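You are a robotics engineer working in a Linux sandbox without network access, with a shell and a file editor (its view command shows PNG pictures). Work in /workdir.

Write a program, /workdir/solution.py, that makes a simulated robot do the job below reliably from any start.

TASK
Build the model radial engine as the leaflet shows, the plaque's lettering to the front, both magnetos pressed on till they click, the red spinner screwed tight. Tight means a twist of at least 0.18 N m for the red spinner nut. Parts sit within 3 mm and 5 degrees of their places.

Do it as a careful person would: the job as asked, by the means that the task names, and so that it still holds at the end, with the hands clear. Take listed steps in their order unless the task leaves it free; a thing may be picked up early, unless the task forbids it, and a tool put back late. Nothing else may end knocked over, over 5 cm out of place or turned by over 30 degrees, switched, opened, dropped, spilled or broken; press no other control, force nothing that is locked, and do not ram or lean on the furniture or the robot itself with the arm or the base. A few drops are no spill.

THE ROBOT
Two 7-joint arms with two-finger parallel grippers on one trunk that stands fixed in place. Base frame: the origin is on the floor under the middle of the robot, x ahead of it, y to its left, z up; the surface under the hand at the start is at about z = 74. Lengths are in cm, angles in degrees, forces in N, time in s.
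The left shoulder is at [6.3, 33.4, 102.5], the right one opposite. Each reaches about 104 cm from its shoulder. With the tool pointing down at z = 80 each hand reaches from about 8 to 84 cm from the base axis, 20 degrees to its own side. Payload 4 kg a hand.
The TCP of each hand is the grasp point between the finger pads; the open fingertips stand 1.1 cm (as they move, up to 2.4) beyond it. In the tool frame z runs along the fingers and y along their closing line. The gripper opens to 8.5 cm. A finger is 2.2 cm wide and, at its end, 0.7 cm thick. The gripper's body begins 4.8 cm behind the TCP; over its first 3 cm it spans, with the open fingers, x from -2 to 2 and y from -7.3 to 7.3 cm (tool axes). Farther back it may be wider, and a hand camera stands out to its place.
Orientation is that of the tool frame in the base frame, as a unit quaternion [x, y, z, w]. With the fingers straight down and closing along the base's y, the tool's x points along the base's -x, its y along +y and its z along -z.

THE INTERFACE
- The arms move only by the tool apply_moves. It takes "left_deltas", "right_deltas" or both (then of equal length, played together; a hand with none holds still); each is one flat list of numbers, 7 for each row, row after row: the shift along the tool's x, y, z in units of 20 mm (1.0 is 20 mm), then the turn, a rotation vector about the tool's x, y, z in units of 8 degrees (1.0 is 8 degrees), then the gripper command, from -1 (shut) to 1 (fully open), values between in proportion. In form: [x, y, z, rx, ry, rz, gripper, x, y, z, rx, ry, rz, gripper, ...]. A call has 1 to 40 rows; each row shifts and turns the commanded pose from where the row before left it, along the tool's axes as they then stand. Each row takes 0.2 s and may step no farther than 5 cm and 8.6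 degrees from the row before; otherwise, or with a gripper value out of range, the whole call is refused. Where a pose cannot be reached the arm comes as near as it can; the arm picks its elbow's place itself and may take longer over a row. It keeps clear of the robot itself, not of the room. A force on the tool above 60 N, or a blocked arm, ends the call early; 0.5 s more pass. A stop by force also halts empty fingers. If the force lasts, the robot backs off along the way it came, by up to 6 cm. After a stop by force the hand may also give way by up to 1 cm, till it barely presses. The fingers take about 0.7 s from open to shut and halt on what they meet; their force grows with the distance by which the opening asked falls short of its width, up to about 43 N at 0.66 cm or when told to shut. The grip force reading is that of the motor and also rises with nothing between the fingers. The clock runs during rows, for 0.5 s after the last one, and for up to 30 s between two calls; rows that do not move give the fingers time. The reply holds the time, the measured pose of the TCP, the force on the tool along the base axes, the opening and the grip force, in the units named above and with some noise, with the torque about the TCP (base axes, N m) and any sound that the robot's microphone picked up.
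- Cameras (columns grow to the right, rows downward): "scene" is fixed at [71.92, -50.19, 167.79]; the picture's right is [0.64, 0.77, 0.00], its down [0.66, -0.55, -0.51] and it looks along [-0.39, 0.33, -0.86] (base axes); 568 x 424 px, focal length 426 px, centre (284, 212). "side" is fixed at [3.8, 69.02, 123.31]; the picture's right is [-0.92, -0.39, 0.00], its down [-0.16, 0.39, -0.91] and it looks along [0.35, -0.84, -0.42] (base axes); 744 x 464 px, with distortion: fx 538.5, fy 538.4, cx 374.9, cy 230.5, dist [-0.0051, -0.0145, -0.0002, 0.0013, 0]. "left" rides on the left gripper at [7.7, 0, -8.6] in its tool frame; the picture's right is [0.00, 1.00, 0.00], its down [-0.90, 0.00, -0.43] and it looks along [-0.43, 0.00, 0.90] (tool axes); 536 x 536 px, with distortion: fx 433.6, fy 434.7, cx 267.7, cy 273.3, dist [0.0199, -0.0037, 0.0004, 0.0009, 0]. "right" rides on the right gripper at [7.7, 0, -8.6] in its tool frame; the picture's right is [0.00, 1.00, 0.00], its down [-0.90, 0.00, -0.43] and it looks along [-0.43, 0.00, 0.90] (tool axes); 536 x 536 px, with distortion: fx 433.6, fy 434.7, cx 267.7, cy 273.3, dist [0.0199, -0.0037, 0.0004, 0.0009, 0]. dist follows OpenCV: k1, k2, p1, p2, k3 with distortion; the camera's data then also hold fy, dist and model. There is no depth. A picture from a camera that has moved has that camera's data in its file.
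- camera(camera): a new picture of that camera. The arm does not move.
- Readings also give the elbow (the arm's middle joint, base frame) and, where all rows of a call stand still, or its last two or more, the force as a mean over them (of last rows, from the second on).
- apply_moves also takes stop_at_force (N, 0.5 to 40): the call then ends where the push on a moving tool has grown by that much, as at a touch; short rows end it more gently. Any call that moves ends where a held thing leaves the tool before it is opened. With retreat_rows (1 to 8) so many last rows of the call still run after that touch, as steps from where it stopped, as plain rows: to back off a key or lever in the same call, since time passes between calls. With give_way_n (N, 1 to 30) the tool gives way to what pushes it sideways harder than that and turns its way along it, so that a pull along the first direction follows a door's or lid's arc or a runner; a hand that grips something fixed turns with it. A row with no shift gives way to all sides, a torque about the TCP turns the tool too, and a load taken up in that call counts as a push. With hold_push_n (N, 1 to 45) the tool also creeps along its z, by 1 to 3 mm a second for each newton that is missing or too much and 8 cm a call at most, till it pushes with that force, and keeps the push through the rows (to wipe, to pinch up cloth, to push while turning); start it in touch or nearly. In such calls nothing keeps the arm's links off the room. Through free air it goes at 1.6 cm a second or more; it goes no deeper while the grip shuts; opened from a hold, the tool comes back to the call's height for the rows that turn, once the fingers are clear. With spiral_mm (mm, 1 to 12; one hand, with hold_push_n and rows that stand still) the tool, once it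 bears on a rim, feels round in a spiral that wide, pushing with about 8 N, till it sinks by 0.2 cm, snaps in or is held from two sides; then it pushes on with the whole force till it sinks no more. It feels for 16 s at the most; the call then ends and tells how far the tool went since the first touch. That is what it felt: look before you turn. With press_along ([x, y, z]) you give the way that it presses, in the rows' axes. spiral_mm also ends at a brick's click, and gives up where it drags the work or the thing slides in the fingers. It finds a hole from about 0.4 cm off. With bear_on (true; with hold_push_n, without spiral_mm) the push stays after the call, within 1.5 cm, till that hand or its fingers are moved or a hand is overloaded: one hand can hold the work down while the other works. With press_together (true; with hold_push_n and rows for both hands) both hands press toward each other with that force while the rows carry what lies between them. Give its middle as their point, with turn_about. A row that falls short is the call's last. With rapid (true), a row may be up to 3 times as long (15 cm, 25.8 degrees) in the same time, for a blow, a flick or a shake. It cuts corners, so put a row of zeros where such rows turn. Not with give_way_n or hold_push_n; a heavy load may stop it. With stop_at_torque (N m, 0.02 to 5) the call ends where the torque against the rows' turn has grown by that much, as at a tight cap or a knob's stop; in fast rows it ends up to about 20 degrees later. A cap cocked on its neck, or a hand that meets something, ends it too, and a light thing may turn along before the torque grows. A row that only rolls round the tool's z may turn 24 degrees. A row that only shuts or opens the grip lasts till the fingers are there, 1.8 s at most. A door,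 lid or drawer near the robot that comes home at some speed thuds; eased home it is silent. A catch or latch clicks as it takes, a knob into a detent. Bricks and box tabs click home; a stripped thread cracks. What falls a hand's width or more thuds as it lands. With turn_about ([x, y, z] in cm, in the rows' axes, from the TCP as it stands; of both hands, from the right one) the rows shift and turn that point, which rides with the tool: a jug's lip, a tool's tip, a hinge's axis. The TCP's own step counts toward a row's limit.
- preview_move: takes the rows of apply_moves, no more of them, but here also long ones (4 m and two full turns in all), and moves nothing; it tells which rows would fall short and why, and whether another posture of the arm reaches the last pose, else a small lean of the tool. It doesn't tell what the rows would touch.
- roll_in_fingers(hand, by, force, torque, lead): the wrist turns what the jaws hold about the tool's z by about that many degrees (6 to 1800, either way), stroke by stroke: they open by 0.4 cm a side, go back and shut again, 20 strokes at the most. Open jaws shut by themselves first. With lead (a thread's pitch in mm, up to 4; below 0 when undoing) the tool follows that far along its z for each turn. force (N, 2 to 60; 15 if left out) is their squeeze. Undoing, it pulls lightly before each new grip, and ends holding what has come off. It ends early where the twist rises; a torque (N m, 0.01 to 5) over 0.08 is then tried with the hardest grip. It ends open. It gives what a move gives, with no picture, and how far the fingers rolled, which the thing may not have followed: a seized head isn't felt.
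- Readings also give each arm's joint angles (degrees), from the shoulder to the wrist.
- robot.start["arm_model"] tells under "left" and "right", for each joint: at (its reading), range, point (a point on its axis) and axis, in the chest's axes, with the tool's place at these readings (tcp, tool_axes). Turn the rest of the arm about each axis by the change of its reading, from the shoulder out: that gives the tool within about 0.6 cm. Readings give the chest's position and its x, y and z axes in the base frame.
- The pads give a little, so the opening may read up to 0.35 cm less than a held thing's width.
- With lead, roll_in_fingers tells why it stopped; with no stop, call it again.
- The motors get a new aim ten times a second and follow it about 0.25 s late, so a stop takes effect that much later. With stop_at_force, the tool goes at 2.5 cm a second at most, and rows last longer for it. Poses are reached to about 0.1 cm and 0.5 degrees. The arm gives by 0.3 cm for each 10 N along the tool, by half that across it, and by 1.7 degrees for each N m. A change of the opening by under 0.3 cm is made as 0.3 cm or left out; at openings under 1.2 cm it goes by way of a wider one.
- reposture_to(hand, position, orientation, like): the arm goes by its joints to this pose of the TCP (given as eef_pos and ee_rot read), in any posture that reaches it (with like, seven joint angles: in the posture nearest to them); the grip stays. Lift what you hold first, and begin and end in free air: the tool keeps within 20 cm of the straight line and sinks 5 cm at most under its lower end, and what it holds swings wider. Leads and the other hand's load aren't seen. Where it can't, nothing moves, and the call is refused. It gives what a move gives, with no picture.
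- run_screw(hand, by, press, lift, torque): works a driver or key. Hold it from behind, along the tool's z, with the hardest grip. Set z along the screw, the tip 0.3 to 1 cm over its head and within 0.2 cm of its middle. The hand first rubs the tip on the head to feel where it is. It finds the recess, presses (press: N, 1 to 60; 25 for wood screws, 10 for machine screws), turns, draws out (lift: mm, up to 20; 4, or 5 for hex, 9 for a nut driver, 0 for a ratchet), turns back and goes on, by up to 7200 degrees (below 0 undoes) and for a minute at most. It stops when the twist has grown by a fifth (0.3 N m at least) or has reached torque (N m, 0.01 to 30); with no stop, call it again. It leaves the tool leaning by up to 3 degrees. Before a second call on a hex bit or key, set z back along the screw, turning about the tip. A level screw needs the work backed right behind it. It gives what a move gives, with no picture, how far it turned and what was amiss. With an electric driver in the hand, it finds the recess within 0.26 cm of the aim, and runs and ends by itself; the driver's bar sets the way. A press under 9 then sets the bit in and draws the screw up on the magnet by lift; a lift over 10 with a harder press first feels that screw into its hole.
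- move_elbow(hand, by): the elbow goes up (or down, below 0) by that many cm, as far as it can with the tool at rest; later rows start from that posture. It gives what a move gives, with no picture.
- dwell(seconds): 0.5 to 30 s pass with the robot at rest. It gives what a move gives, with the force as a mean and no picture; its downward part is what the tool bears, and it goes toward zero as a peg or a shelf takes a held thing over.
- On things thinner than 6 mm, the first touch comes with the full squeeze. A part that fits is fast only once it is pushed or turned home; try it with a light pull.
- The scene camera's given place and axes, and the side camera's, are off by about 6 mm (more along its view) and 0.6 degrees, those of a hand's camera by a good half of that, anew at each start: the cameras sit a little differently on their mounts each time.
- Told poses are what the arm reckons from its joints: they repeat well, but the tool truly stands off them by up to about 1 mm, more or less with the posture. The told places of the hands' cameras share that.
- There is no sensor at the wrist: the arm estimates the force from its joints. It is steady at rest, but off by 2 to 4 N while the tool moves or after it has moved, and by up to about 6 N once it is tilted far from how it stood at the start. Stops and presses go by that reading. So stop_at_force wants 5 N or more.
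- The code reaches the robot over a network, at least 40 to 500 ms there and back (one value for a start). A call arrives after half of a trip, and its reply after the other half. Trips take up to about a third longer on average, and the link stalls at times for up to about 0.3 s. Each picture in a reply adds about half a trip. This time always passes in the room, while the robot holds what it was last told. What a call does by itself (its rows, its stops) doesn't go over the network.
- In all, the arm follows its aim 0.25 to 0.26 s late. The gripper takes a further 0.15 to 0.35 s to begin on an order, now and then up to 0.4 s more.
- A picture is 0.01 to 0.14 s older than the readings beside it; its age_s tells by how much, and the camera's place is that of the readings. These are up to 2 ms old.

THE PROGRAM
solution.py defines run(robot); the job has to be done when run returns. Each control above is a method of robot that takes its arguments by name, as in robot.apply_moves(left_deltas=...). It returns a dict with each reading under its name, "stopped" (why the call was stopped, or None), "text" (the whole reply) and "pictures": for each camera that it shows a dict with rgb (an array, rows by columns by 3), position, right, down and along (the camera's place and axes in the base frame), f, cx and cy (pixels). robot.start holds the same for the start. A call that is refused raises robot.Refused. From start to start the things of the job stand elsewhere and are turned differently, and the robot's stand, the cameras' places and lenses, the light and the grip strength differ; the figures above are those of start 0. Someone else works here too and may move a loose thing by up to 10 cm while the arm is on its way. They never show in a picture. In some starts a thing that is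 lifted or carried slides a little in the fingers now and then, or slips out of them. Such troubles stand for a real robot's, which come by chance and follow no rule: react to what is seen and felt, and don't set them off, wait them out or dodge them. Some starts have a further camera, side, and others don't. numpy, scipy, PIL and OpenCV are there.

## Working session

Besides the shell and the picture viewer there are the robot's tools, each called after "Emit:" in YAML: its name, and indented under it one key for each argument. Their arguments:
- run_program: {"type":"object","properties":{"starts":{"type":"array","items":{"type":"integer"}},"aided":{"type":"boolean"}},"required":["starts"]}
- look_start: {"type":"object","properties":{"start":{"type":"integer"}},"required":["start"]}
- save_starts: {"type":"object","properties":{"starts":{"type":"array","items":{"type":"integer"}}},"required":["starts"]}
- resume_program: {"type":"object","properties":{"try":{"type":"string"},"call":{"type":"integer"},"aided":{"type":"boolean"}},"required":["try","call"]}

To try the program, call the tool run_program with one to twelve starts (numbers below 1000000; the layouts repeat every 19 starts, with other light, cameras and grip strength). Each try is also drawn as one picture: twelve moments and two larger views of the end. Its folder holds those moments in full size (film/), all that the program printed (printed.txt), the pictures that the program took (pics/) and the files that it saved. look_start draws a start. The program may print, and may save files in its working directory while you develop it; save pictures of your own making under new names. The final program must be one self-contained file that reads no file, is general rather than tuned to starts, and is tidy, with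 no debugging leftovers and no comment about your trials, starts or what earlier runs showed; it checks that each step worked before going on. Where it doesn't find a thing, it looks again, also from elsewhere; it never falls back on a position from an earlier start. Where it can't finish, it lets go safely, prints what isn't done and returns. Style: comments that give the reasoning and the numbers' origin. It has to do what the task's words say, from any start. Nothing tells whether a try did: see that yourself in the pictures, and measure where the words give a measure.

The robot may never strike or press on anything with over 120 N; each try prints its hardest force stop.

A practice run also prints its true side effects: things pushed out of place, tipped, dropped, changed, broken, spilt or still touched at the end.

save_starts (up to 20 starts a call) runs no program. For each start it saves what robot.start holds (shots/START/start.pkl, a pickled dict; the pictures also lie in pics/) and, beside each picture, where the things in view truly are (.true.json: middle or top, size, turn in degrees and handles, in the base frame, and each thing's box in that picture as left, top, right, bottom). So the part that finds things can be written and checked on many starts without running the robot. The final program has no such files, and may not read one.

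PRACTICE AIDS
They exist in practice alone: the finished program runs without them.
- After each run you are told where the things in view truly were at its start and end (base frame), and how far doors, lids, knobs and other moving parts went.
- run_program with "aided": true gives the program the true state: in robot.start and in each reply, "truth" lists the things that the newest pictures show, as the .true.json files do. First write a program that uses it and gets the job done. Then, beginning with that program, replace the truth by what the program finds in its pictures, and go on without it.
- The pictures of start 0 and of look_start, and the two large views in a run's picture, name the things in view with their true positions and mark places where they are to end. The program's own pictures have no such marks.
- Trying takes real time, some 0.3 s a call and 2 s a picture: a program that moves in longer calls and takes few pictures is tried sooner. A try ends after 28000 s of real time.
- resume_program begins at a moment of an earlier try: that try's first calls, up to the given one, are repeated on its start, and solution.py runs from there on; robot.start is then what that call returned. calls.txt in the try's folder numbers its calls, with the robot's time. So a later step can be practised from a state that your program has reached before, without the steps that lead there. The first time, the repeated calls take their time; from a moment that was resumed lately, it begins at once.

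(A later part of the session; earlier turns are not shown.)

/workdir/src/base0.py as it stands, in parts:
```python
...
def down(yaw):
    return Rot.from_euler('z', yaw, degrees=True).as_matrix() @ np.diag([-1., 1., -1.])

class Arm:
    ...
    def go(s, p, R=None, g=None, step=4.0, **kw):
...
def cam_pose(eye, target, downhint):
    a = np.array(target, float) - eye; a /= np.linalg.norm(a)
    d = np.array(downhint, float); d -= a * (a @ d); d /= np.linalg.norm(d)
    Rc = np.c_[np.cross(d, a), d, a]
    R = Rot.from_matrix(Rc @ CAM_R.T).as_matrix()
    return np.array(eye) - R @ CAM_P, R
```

View /workdir/runs/002_start0/film.png

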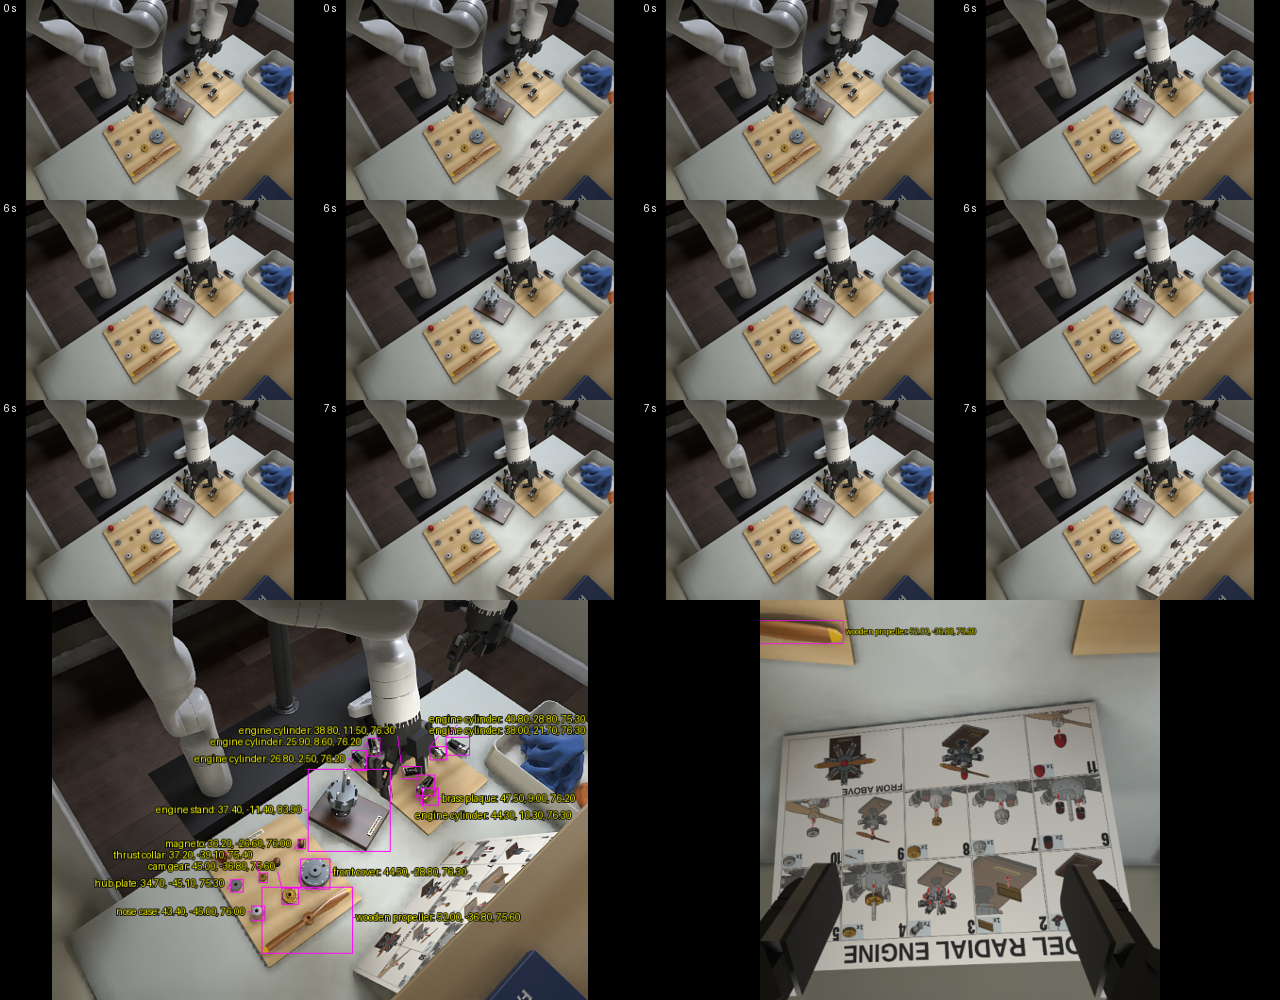

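```bash
cd /workdir; cat > src/util.py <<'EOF'
import numpy as np, cv2, json, glob, pickle
def load(path):
    path=path.replace('.png','').replace('.json','')
    d=json.load(open(path+'.json')); d={k:(np.array(v,float) if isinstance(v,list) else v) for k,v in d.items()}
    d['rgb']=cv2.imread(path+'.png')[:,:,::-1].copy(); return d
def K(p): return np.array([[p['f'],0,p['cx']],[0,p.get('fy',p['f']),p['cy']],[0,0,1.]])
def Rc(p): return np.c_[p['right'],p['down'],p['along']]
def ray(p,uv):
    uv=np.array(uv,float).reshape(-1,1,2)
    n=cv2.undistortPoints(uv,K(p),np.array(p.get('dist',np.zeros(5)),float)).reshape(-1,2)
    return np.c_[n,np.ones(len(n))]@Rc(p).T
def onz(p,uv,z):
    r=ray(p,uv); return p['position']+r*((z-p['position'][2])/r[:,2:3])
def proj(p,X):
    X=np.array(X,float).reshape(-1,3); c=(X-p['position'])@Rc(p)
    return cv2.projectPoints(c,np.zeros(3),np.zeros(3),K(p),np.array(p.get('dist',np.zeros(5)),float))[0].reshape(-1,2)
def tri(obs):
    A=np.zeros((3,3));b=np.zeros(3)
    for p,uv in obs:
        r=ray(p,uv)[0]; r/=np.linalg.norm(r); M=np.eye(3)-np.outer(r,r); A+=M; b+=M@p['position']
    return np.linalg.solve(A,b)
def sheet(ims,n,path,scale=1,labels=None):
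    ims=[cv2.resize(i,None,fx=scale,fy=scale,interpolation=cv2.INTER_CUBIC if scale>1 else cv2.INTER_AREA) if scale!=1 else i.copy() for i in ims]
    h=max(i.shape[0] for i in ims); w=max(i.shape[1] for i in ims)
    out=np.zeros((h*((len(ims)+n-1)//n),w*n,3),np.uint8)
    for k,i in enumerate(ims):
        if i.ndim==2: i=np.dstack([i]*3)
        i=np.ascontiguousarray(i)
        if labels is not None: cv2.putText(i,str(labels[k]),(3,14),0,.45,(255,255,0),1)
        out[k//n*h:k//n*h+i.shape[0],k%n*w:k%n*w+i.shape[1]]=i
    cv2.imwrite(path,out[:,:,::-1])
EOF
python3 -c "
import sys; sys.path.insert(0,'src')
from util import *
p=load('runs/002_start0/pics/003_right'); s=load('shots/0/pics/000_side')
print(onz(p,[(27,185),(446,134)],74))
print(tri([(p,(30,495)),(s,(236,92))]))
print(tri([(p,(27,185)),(s,(301,196))]))
"
```

```text
[[ 67.1582588  -37.29046399  74.        ]
 [ 61.27019602   4.98239534  74.        ]]
[ 80.42206069 -32.43736813 100.31227866]
[ 66.64978798 -36.0927404   75.72145482]
```

```bash
cd /workdir; cat src/base0.py > solution.py; cat >> solution.py <<'EOF'
def run(robot):
    L = Arm(robot, 'left'); Rr = Arm(robot, 'right')
    r = L.go([35, 35, 105])
    A=np.array([61.3,5,74.]); B=np.array([67.1,-37,74.]); up=np.array([14.5,2.2,26.])
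    n=np.cross(B-A,up); n/=np.linalg.norm(n); print(n)
    for v in (0.74,0.45,0.17):
        for u in (0.13,0.32,0.5,0.68,0.87) if v>.2 else (0.12,.45,.82):
            tg=A+u*(B-A)+v*up
            eye=tg+n*18.5+np.array([0,0,3 if v>.2 else 8])
            p, R = cam_pose(eye, tg+up*.03, (0,0,1))
            r = Rr.go(p, R); print(p, Rr.p, r['stopped'])
            r = robot.camera(camera='right')
EOF
```

```text
(no output)
```

Emit:
run_program:
  starts: [0]
  aided: true

```text
start 0: the program ran to its end; ended at 40 s after 27 calls; force stops 0; side effects: none; picture: runs/003_start0/film.png
truly, at the start (base frame, cm): engine stand middle [37.4, -11.4, 83.9], turned 109.0 degrees; engine cylinder middle [29.0, 15.3, 76.3], turned -19.0 degrees; engine cylinder middle [25.9, 8.6, 76.2], turned -30.0 degrees; engine cylinder middle [26.8, 2.5, 76.2], turned -4.0 degrees; engine cylinder middle [38.0, 21.7, 76.3], turned 2.0 degrees; engine cylinder middle [44.3, 10.3, 76.3], turned -81.0 degrees; engine cylinder middle [40.8, 28.8, 75.3], turned 4.0 degrees; engine cylinder middle [38.8, 11.5, 76.3], turned 64.0 degrees; brass plaque middle [47.5, 9.0, 76.2], turned -88.0 degrees; cam gear middle [45.0, -36.8, 75.6], turned 178.0 degrees; front cover middle [44.5, -28.8, 76.3], turned -94.0 degrees; nose case middle [43.4, -45.0, 76.0], turned -94.0 degrees; thrust collar middle [37.2, -39.1, 75.4], turned -121.0 degrees; wooden propeller middle [52.0, -36.8, 75.6], turned -94.0 degrees; hub plate middle [34.7, -45.1, 75.3], turned -174.0 degrees; magneto middle [36.2, -26.6, 76.0], turned 73.0 degrees
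truly, at the end (base frame, cm): engine stand middle [37.4, -11.4, 83.9], turned 109.0 degrees; engine cylinder middle [29.0, 15.3, 76.3], turned -19.0 degrees; engine cylinder middle [25.9, 8.6, 76.2], turned -30.0 degrees; engine cylinder middle [26.8, 2.5, 76.2], turned -4.0 degrees; engine cylinder middle [38.0, 21.7, 76.3], turned 2.0 degrees; engine cylinder middle [44.3, 10.3, 76.3], turned -81.0 degrees; engine cylinder middle [40.8, 28.8, 75.3], turned 4.0 degrees; engine cylinder middle [38.8, 11.5, 76.3], turned 64.0 degrees; brass plaque middle [47.5, 9.0, 76.2], turned -88.0 degrees; cam gear middle [45.0, -36.8, 75.6], turned 178.0 degrees; front cover middle [44.5, -28.8, 76.3], turned -94.0 degrees; nose case middle [43.4, -45.0, 76.0], turned -94.0 degrees; thrust collar middle [37.2, -39.1, 75.4], turned -121.0 degrees; wooden propeller middle [52.0, -36.8, 75.6], turned -94.0 degrees; hub plate middle [34.7, -45.1, 75.3], turned -174.0 degrees; magneto middle [36.2, -26.6, 76.0], turned 73.0 degrees
[-0.86281926 -0.11915123  0.49126969]
[ 67.69412887   0.46904403 101.75394578] [ 67.64   0.42 101.73] None
[ 68.79612887  -7.51095597 101.75394578] [ 68.79  -7.43 101.61] None
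[ 69.84012887 -15.07095597 101.75394578] [ 69.87 -15.15 101.73] None
[ 70.88412887 -22.63095597 101.75394578] [ 70.82 -22.62 101.81] None
[ 71.98612887 -30.61095597 101.75394578] [ 71.94 -30.55 101.77] None
[63.48912887 -0.16895597 94.21394578] [63.62 -0.25 94.11] None
[64.59112887 -8.14895597 94.21394578] [64.59 -8.17 94.22] None
[ 65.63512887 -15.70895597  94.21394578] [ 65.74 -15.63  94.24] None
[ 66.67912887 -23.26895597  94.21394578] [ 66.62 -23.33  94.11] None
[ 67.78112887 -31.24895597  94.21394578] [ 67.76 -31.17  94.27] None
[58.56907496 -0.47600579 90.04072994] [58.58 -0.58 89.95] None
[ 60.48307496 -14.33600579  90.04072994] [ 60.56 -14.37  90.13] None
[ 62.62907496 -29.87600579  90.04072994] [ 62.58 -29.71  89.97] None
```

```bash
cd /workdir; python3 -c "
import sys; sys.path.insert(0,'src')
from util import *
f=sorted(glob.glob('runs/003_start0/pics/*right.png'))[1:]
ims=[load(x)['rgb'][::-1,::-1][90:450,110:430] for x in f]
sheet(ims[:6],3,'v/a.png',2); sheet(ims[6:12],3,'v/b.png',2); sheet(ims[11:],2,'v/c.png',2.5)
"
```

```text
(no output)
```

View /workdir/v/a.png

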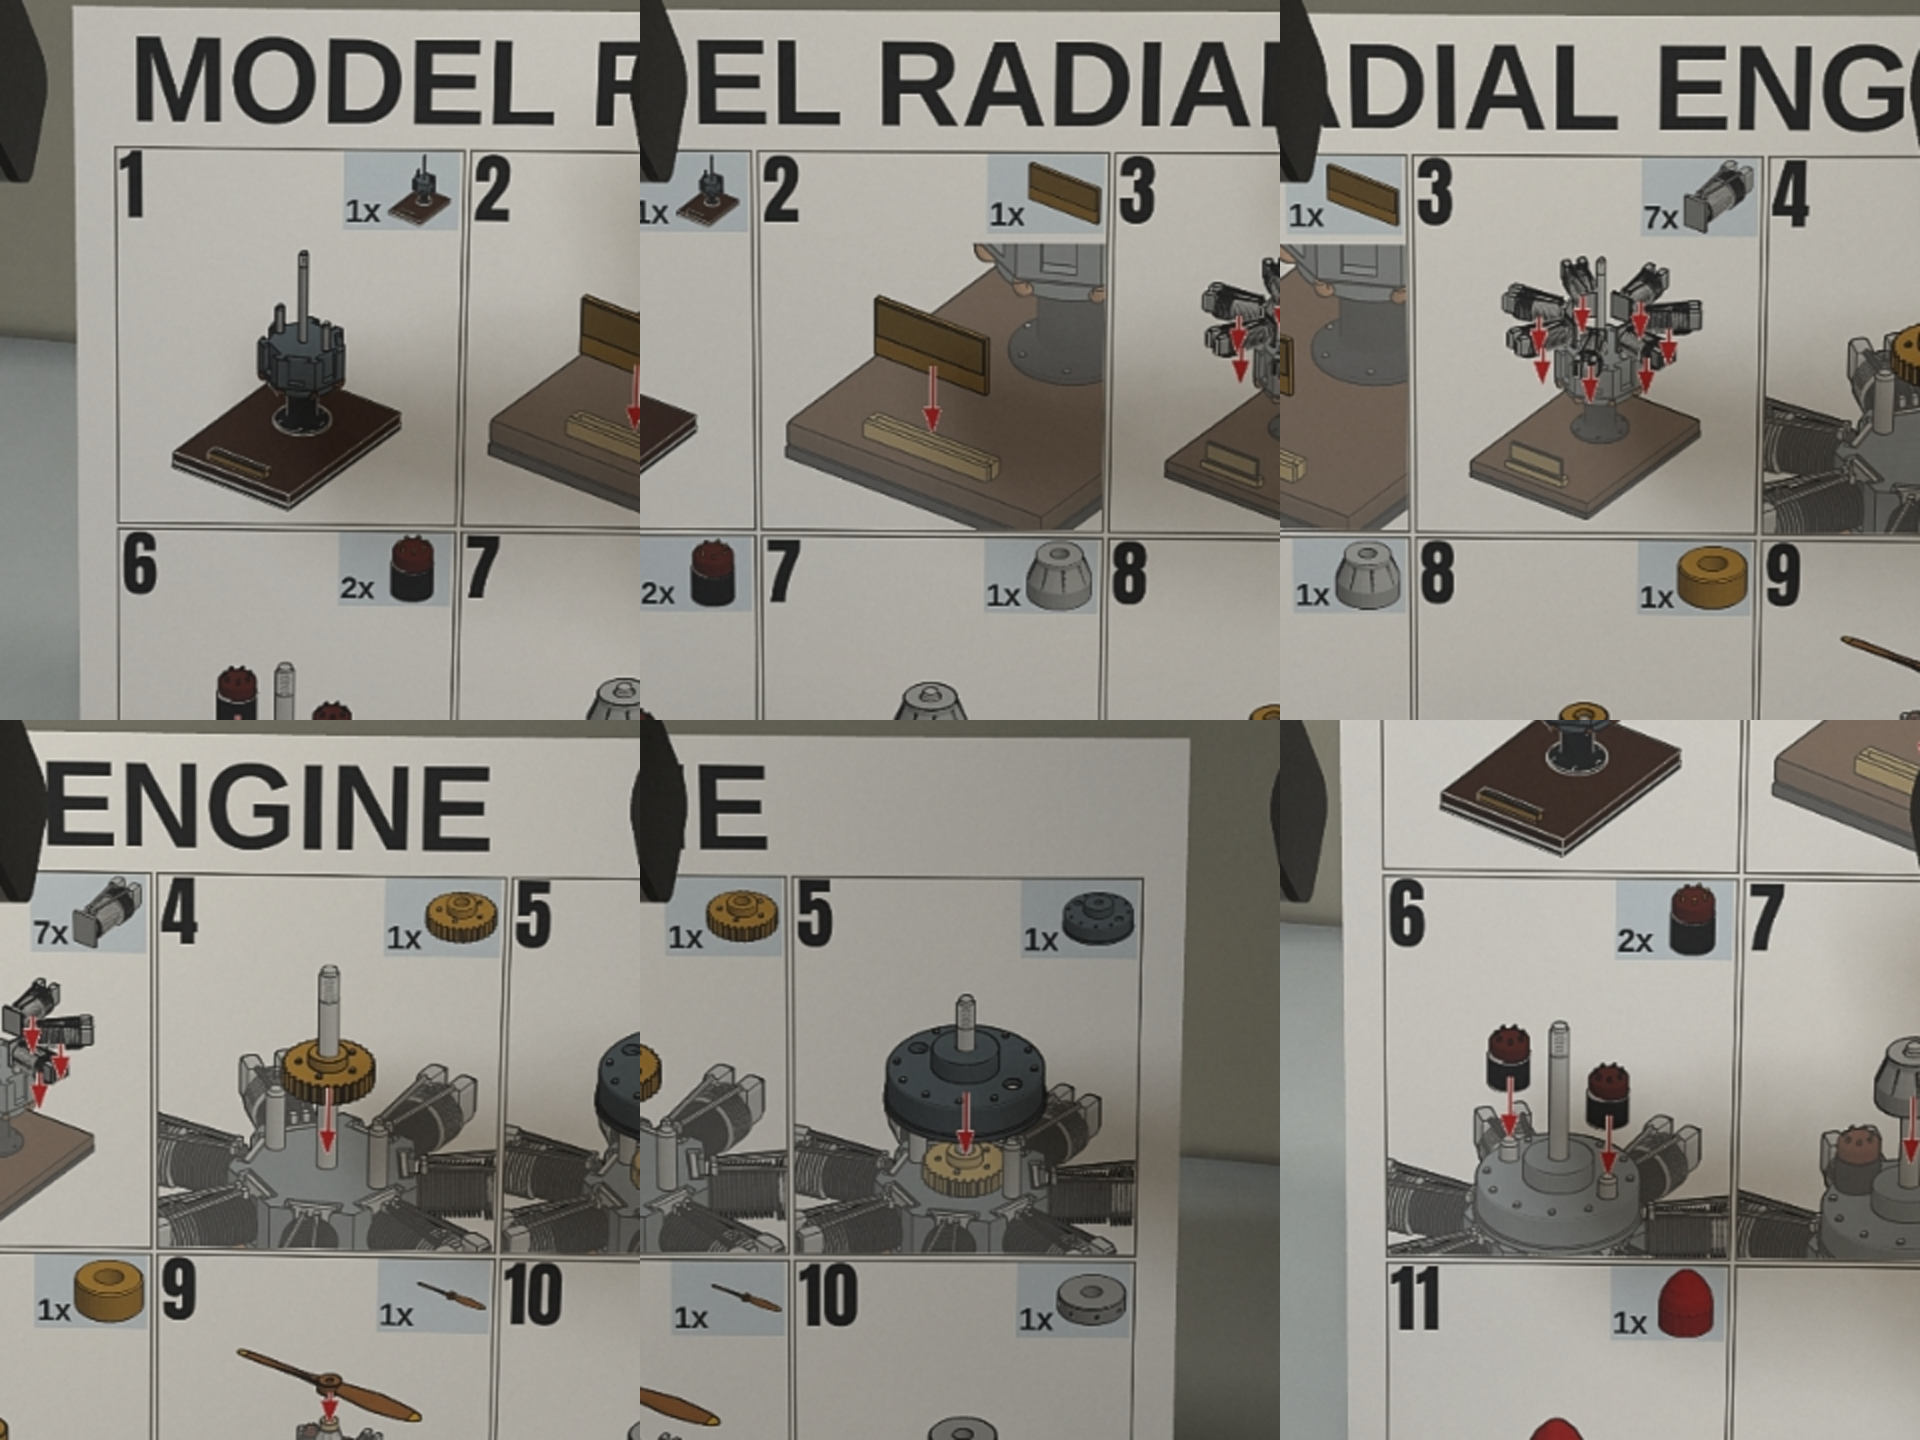

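View /workdir/v/b.png

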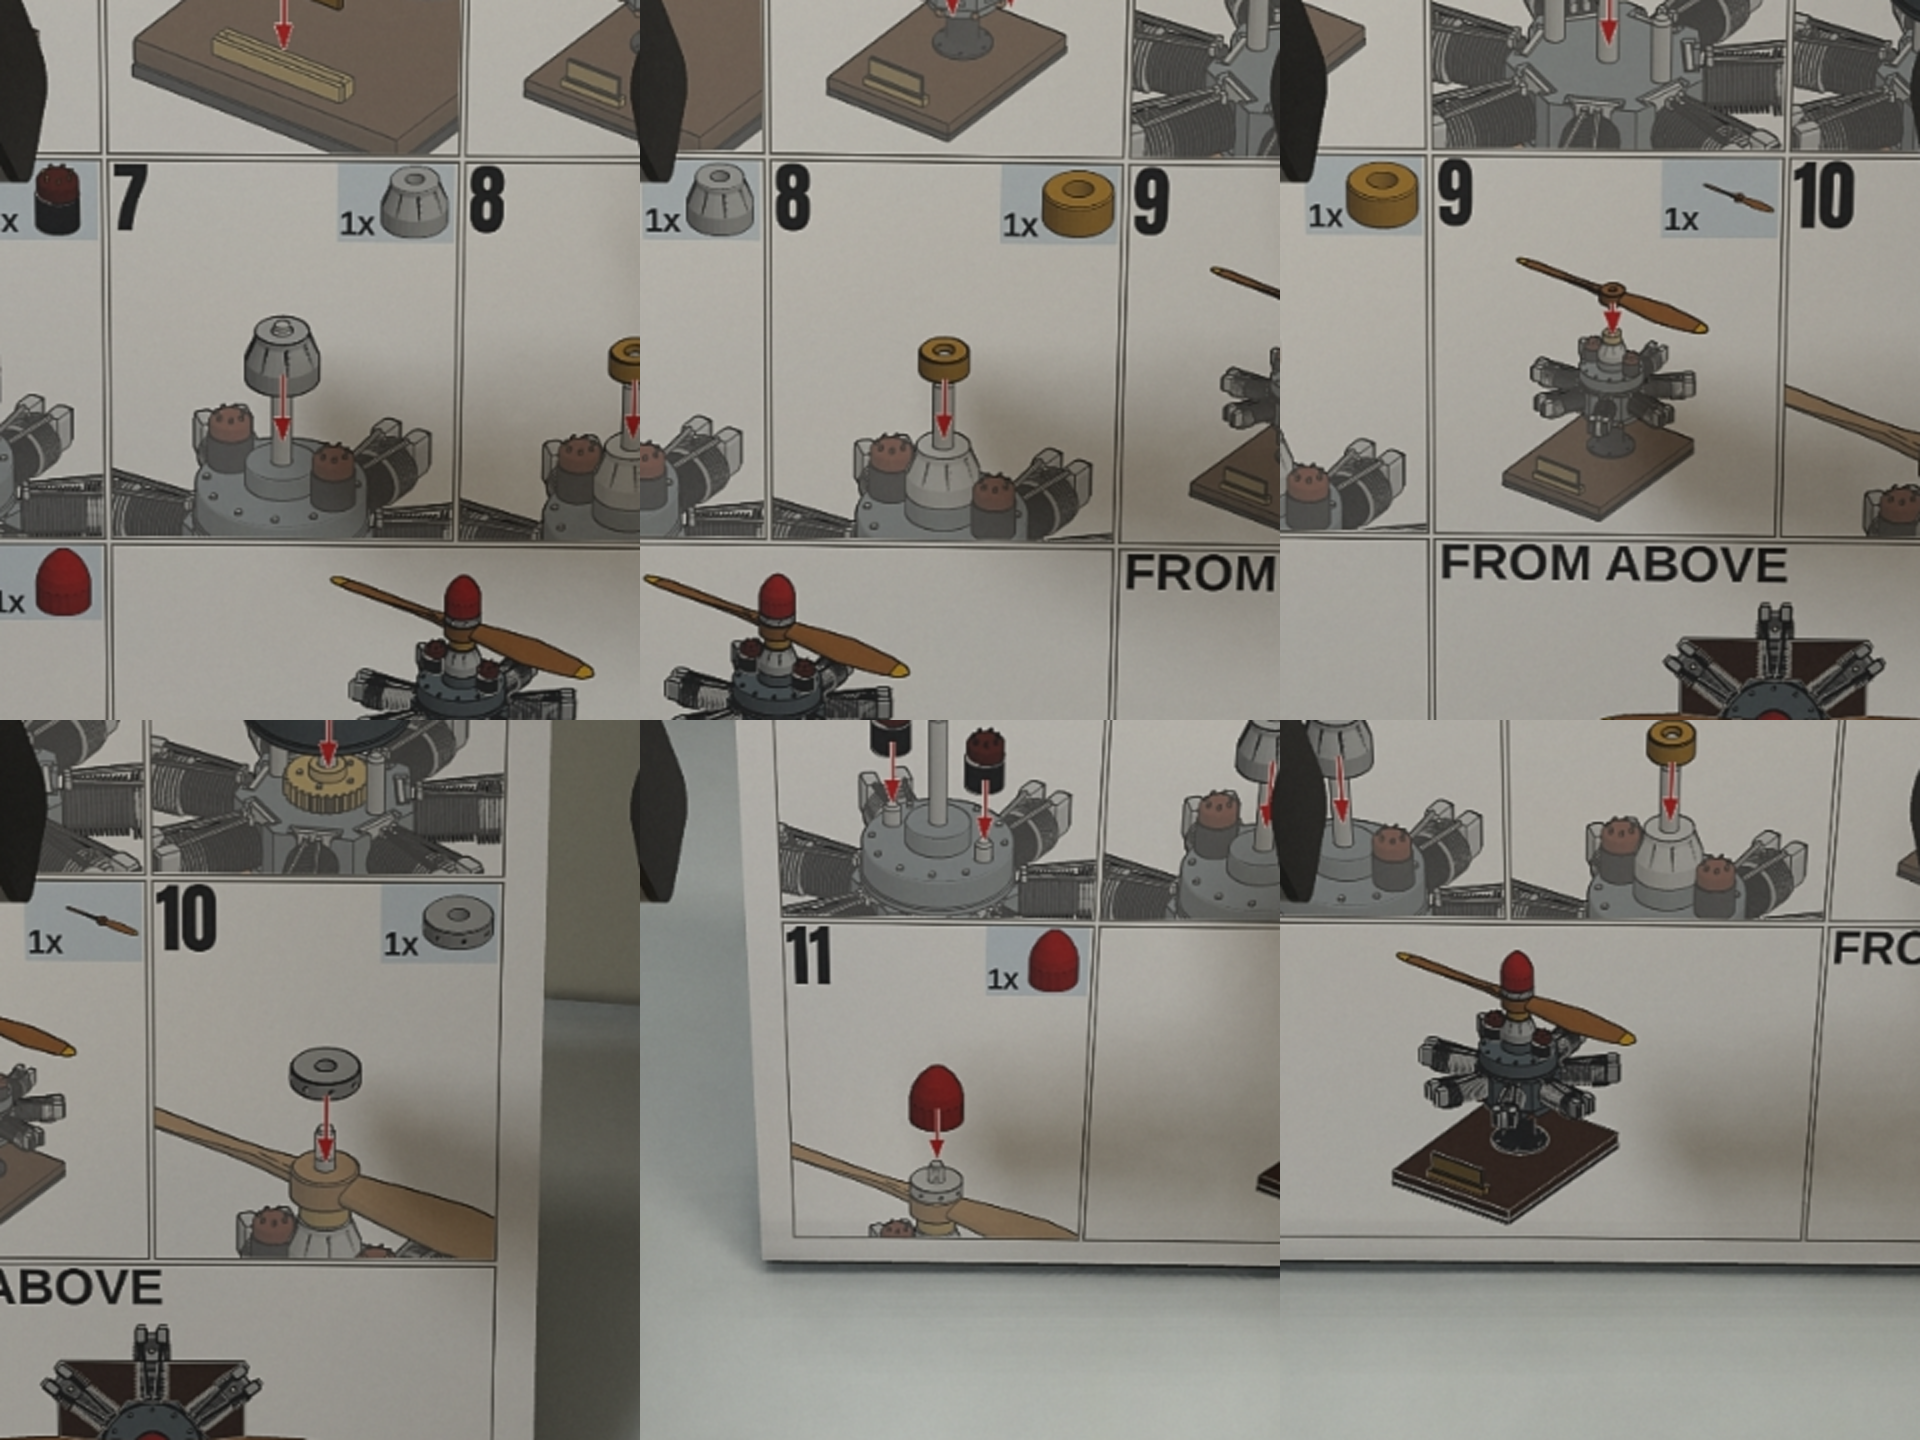

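View /workdir/v/c.png

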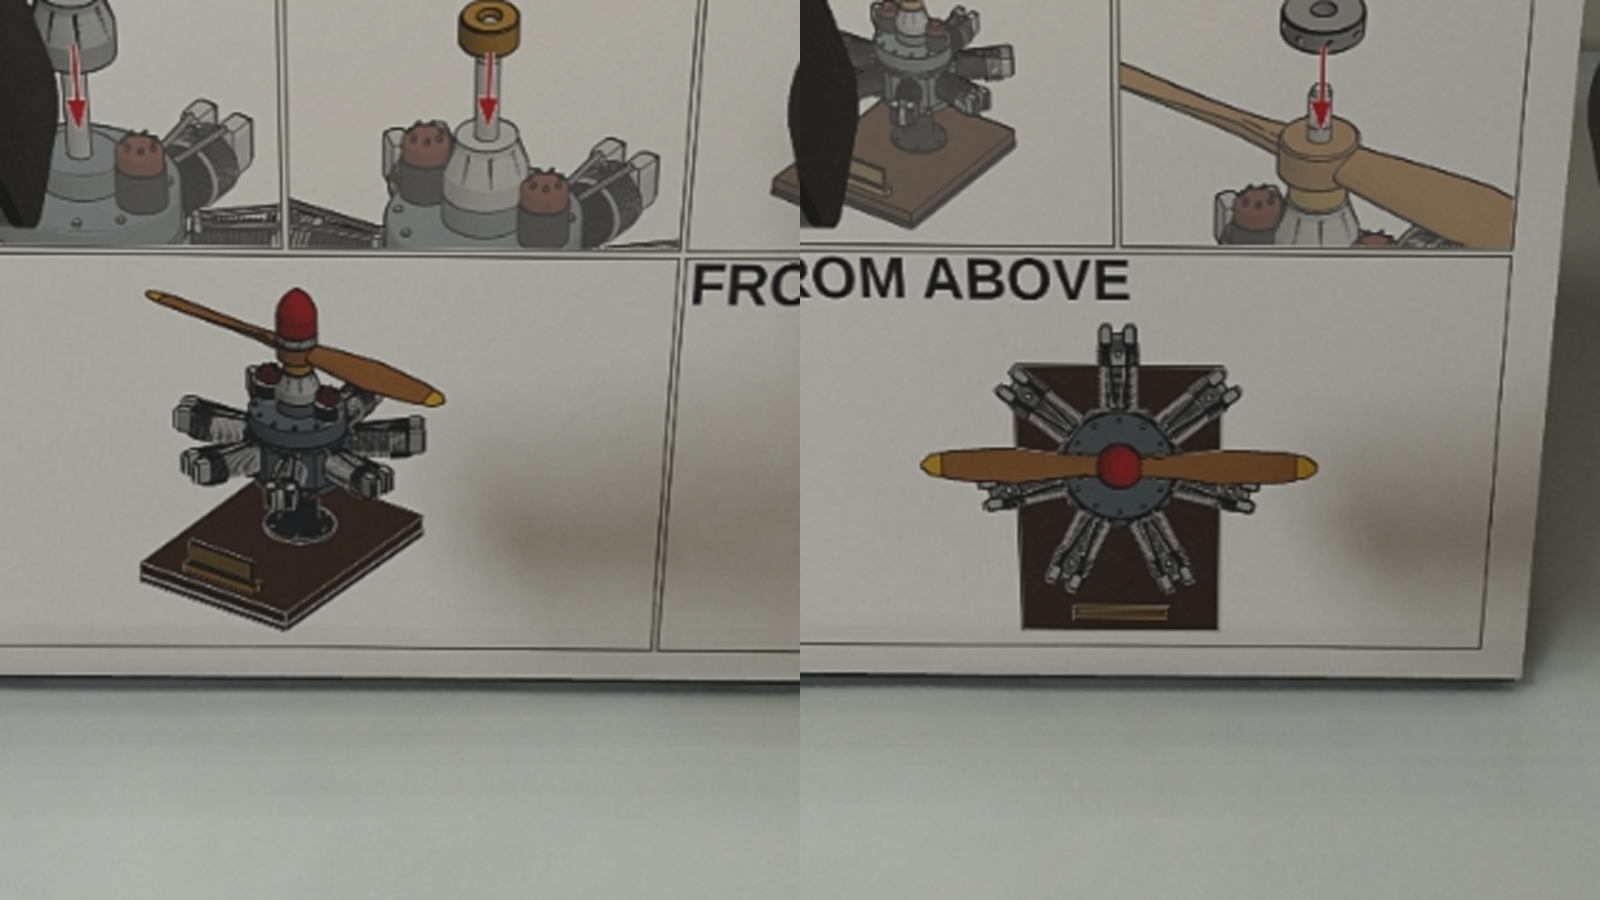

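```bash
cd /workdir; cat src/base0.py > solution.py; cat >> solution.py <<'EOF'
def run(robot):
    L = Arm(robot, 'left'); Rr = Arm(robot, 'right')
    r = L.go([35, 35, 105])
    def look(A, tg, dist, yaw, tilt):
        h=np.array([np.cos(np.radians(yaw)),np.sin(np.radians(yaw)),0]); t=np.radians(tilt)
        eye=np.array(tg)-dist*(h*np.sin(t)+np.array([0,0,-np.cos(t)]))
        p,R=cam_pose(eye,tg,h+[0,0,.3])
        r=A.go(p,R); print(p.round(1),A.p,r['stopped'],r[A.side+'_joint angles'])
        robot.camera(camera=A.side)
    c=np.array([35.2,-12.2,84])
    for yaw,tilt,d in [(0,0,22),(0,30,22),(0,55,22),(-60,30,22),(-120,30,22),(-180,30,22),(-120,0,22),(-60,55,22)]:
        look(Rr,c+[0,0,2],d,yaw,tilt)
    Rr.go([40,-35,105],down(0))
    for tg in [(44.5,-31,76),(40,-42,76),(36,-30,76),(30,-45,76),(52,-37,76)]:
        look(Rr,tg,17,0,0); look(Rr,tg,17,0,55)
    Rr.go([40,-35,105],down(0))
    for tg,yaw,tilt in [((38,21.7,76),0,0),((38,21.7,76),0,55),((38,21.7,76),90,60),((40.8,28.8,76),90,0),((38,21.7,76),180,45),((46,9,76),170,45),((46,9,76),90,0),((46,9,76),10,50)]:
        L.go(L.p+[0,0,10]);
        look(L,tg,17 if tg[1]>20 else 22,yaw,tilt)
EOF
```

```text
(no output)
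```

Emit:
run_program:
  starts: [0]
  aided: true

```text
start 0: the program ran to its end; ended at 113 s after 63 calls; force stops 0; side effects: none; picture: runs/004_start0/film.png
truly, at the start (base frame, cm): engine stand middle [37.4, -11.4, 83.9], turned 109.0 degrees; engine cylinder middle [29.0, 15.3, 76.3], turned -19.0 degrees; engine cylinder middle [25.9, 8.6, 76.2], turned -30.0 degrees; engine cylinder middle [26.8, 2.5, 76.2], turned -4.0 degrees; engine cylinder middle [38.0, 21.7, 76.3], turned 2.0 degrees; engine cylinder middle [44.3, 10.3, 76.3], turned -81.0 degrees; engine cylinder middle [40.8, 28.8, 75.3], turned 4.0 degrees; engine cylinder middle [38.8, 11.5, 76.3], turned 64.0 degrees; brass plaque middle [47.5, 9.0, 76.2], turned -88.0 degrees; cam gear middle [45.0, -36.8, 75.6], turned 178.0 degrees; front cover middle [44.5, -28.8, 76.3], turned -94.0 degrees; nose case middle [43.4, -45.0, 76.0], turned -94.0 degrees; thrust collar middle [37.2, -39.1, 75.4], turned -121.0 degrees; wooden propeller middle [52.0, -36.8, 75.6], turned -94.0 degrees; hub plate middle [34.7, -45.1, 75.3], turned -174.0 degrees; magneto middle [36.2, -26.6, 76.0], turned 73.0 degrees
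truly, at the end (base frame, cm): engine stand middle [37.4, -11.4, 83.9], turned 109.0 degrees; engine cylinder middle [29.0, 15.3, 76.3], turned -19.0 degrees; engine cylinder middle [25.9, 8.6, 76.2], turned -30.0 degrees; engine cylinder middle [26.8, 2.5, 76.2], turned -4.0 degrees; engine cylinder middle [38.0, 21.7, 76.3], turned 2.0 degrees; engine cylinder middle [44.3, 10.3, 76.3], turned -81.0 degrees; engine cylinder middle [40.8, 28.8, 75.3], turned 4.0 degrees; engine cylinder middle [38.8, 11.5, 76.3], turned 64.0 degrees; brass plaque middle [47.5, 9.0, 76.2], turned -88.0 degrees; cam gear middle [45.0, -36.8, 75.6], turned 178.0 degrees; front cover middle [44.5, -28.8, 76.3], turned -94.0 degrees; nose case middle [43.4, -45.0, 76.0], turned -94.0 degrees; thrust collar middle [37.2, -39.1, 75.4], turned -121.0 degrees; wooden propeller middle [52.0, -36.8, 75.6], turned -94.0 degrees; hub plate middle [34.7, -45.1, 75.3], turned -174.0 degrees; magneto middle [36.2, -26.6, 76.0], turned 73.0 degrees
[ 38.4 -12.2  96.9] [ 38.32 -12.23  96.87] None [-8.8, 47.4, -65.2, 82.9, 21.9, 91.2, 123.8]
[ 32.5 -12.2  97.1] [ 32.62 -12.22  97.09] None [-17.7, 20.7, -74.1, 113.0, 27.1, 60.9, 111.6]
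[ 28.1 -12.2  94.9] [ 28.12 -12.23  94.91] None [4.3, 4.5, -68.7, 134.5, 48.2, 45.4, 72.3]
[33.9 -9.9 97.1] [33.83 -9.85 97.1 ] None [1.6, 21.6, -55.4, 105.2, 23.6, 66.3, 54.1]
[36.5 -9.9 97.1] [36.52 -9.94 97.16] None [10.0, 22.1, -38.6, 99.1, 15.7, 68.5, 6.7]
[ 37.9 -12.2  97.1] [ 37.83 -12.19  97.01] None [12.5, 19.0, -24.5, 100.5, 5.6, 65.8, -38.5]
[ 33.6 -15.   96.9] [ 33.59 -15.04  96.92] None [-8.3, -3.5, -23.5, 131.8, -32.6, 36.8, 68.4]
[31.7 -6.1 94.9] [31.68 -6.02 94.92] None [40.7, 31.6, -37.5, 98.5, 38.3, 83.2, 28.2]
[ 47.7 -31.   81.9] [ 47.76 -31.02  81.88] None [-29.2, 70.8, -71.5, 81.2, 49.5, 94.2, 135.4]
[ 41.5 -31.   82. ] [ 41.93 -31.04  82.1 ] None [-44.5, 63.1, -85.9, 145.0, 104.6, 71.3, 73.0]
[ 43.2 -42.   81.9] [ 43.25 -42.07  81.91] None [-45.3, 70.5, -74.6, 89.9, 53.8, 95.4, 141.9]
[ 37. -42.  82.] [ 37.85 -42.01  82.09] None [-74.1, 60.0, -86.1, 145.2, 99.6, 57.0, 101.1]
[ 39.2 -30.   81.9] [ 39.24 -29.93  81.97] None [-34.0, 66.0, -72.0, 99.5, 46.1, 84.7, 127.4]
[ 33. -30.  82.] [ 34.8  -30.03  81.98] None [-43.8, 52.4, -84.2, 145.0, 86.7, 58.9, 78.0]
[ 33.2 -45.   81.9] [ 33.2  -44.94  81.98] None [-58.9, 69.9, -80.2, 108.5, 55.1, 92.8, 136.0]
[ 27. -45.  82.] [ 29.24 -45.07  82.03] None [-87.0, 52.8, -86.4, 144.8, 79.1, 52.2, 123.9]
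[ 55.2 -37.   81.9] [ 55.23 -37.09  81.96] None [-26.8, 72.6, -65.9, 61.1, 50.8, 101.1, 152.4]
[ 49. -37.  82.] [ 49.08 -36.97  81.97] None [-53.1, 53.2, -69.1, 135.1, 112.3, 47.1, 84.7]
[41.2 21.7 81.9] [41.06 21.67 81.97] None [159.6, -56.6, 124.8, 96.0, 32.5, 74.9, 134.7]
[35.  21.7 82. ] [36.14 21.72 83.72] None [167.5, -23.6, 132.8, 145.1, 90.4, 26.5, 64.3]
[38.  18.2 81.8] [37.94 18.25 81.69] None [78.0, 53.3, 53.0, 105.8, -12.8, 57.7, 66.9]
[40.8 32.  81.9] [40.85 32.09 81.96] None [-9.4, 33.1, 14.5, 120.8, -45.1, 47.6, 149.3]
[39.9 21.7 82.5] [39.91 21.63 82.46] None [40.0, 42.2, 39.6, 104.0, -29.4, 65.7, 14.4]
[51.3  8.1 86. ] [51.3   8.09 85.84] None [41.2, 55.4, 35.9, 63.6, -29.9, 89.8, 2.2]
[46.  12.2 86.9] [45.97 12.3  86.99] None [6.4, 29.7, -5.2, 110.9, -36.4, 40.5, 107.8]
[39.8  7.9 85.5] [39.83  7.86 85.54] None [59.9, 25.5, 10.6, 122.9, 40.9, 25.5, 83.2]
```

```bash
cd /workdir; python3 -c "
import sys; sys.path.insert(0,'src')
from util import *
f=sorted(glob.glob('runs/004_start0/pics/*right.png'))[1:]
ims=[load(x)['rgb'] for x in f]; l=[x[-13:-10] for x in f]
sheet([i[110:430,110:430] for i in ims[:6]],3,'v/a.png',2,l); sheet(ims[6:12],3,'v/b.png',1.2,l[6:]); sheet(ims[12:],3,'v/c.png',1.2,l[12:])
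f=sorted(glob.glob('runs/004_start0/pics/*left.png'))[1:]
ims=[load(x)['rgb'] for x in f]; l=[x[-12:-9] for x in f]
sheet([i[130:400,130:400] for i in ims],4,'v/d.png',1.8,l)
"
```

```text
(no output)
```

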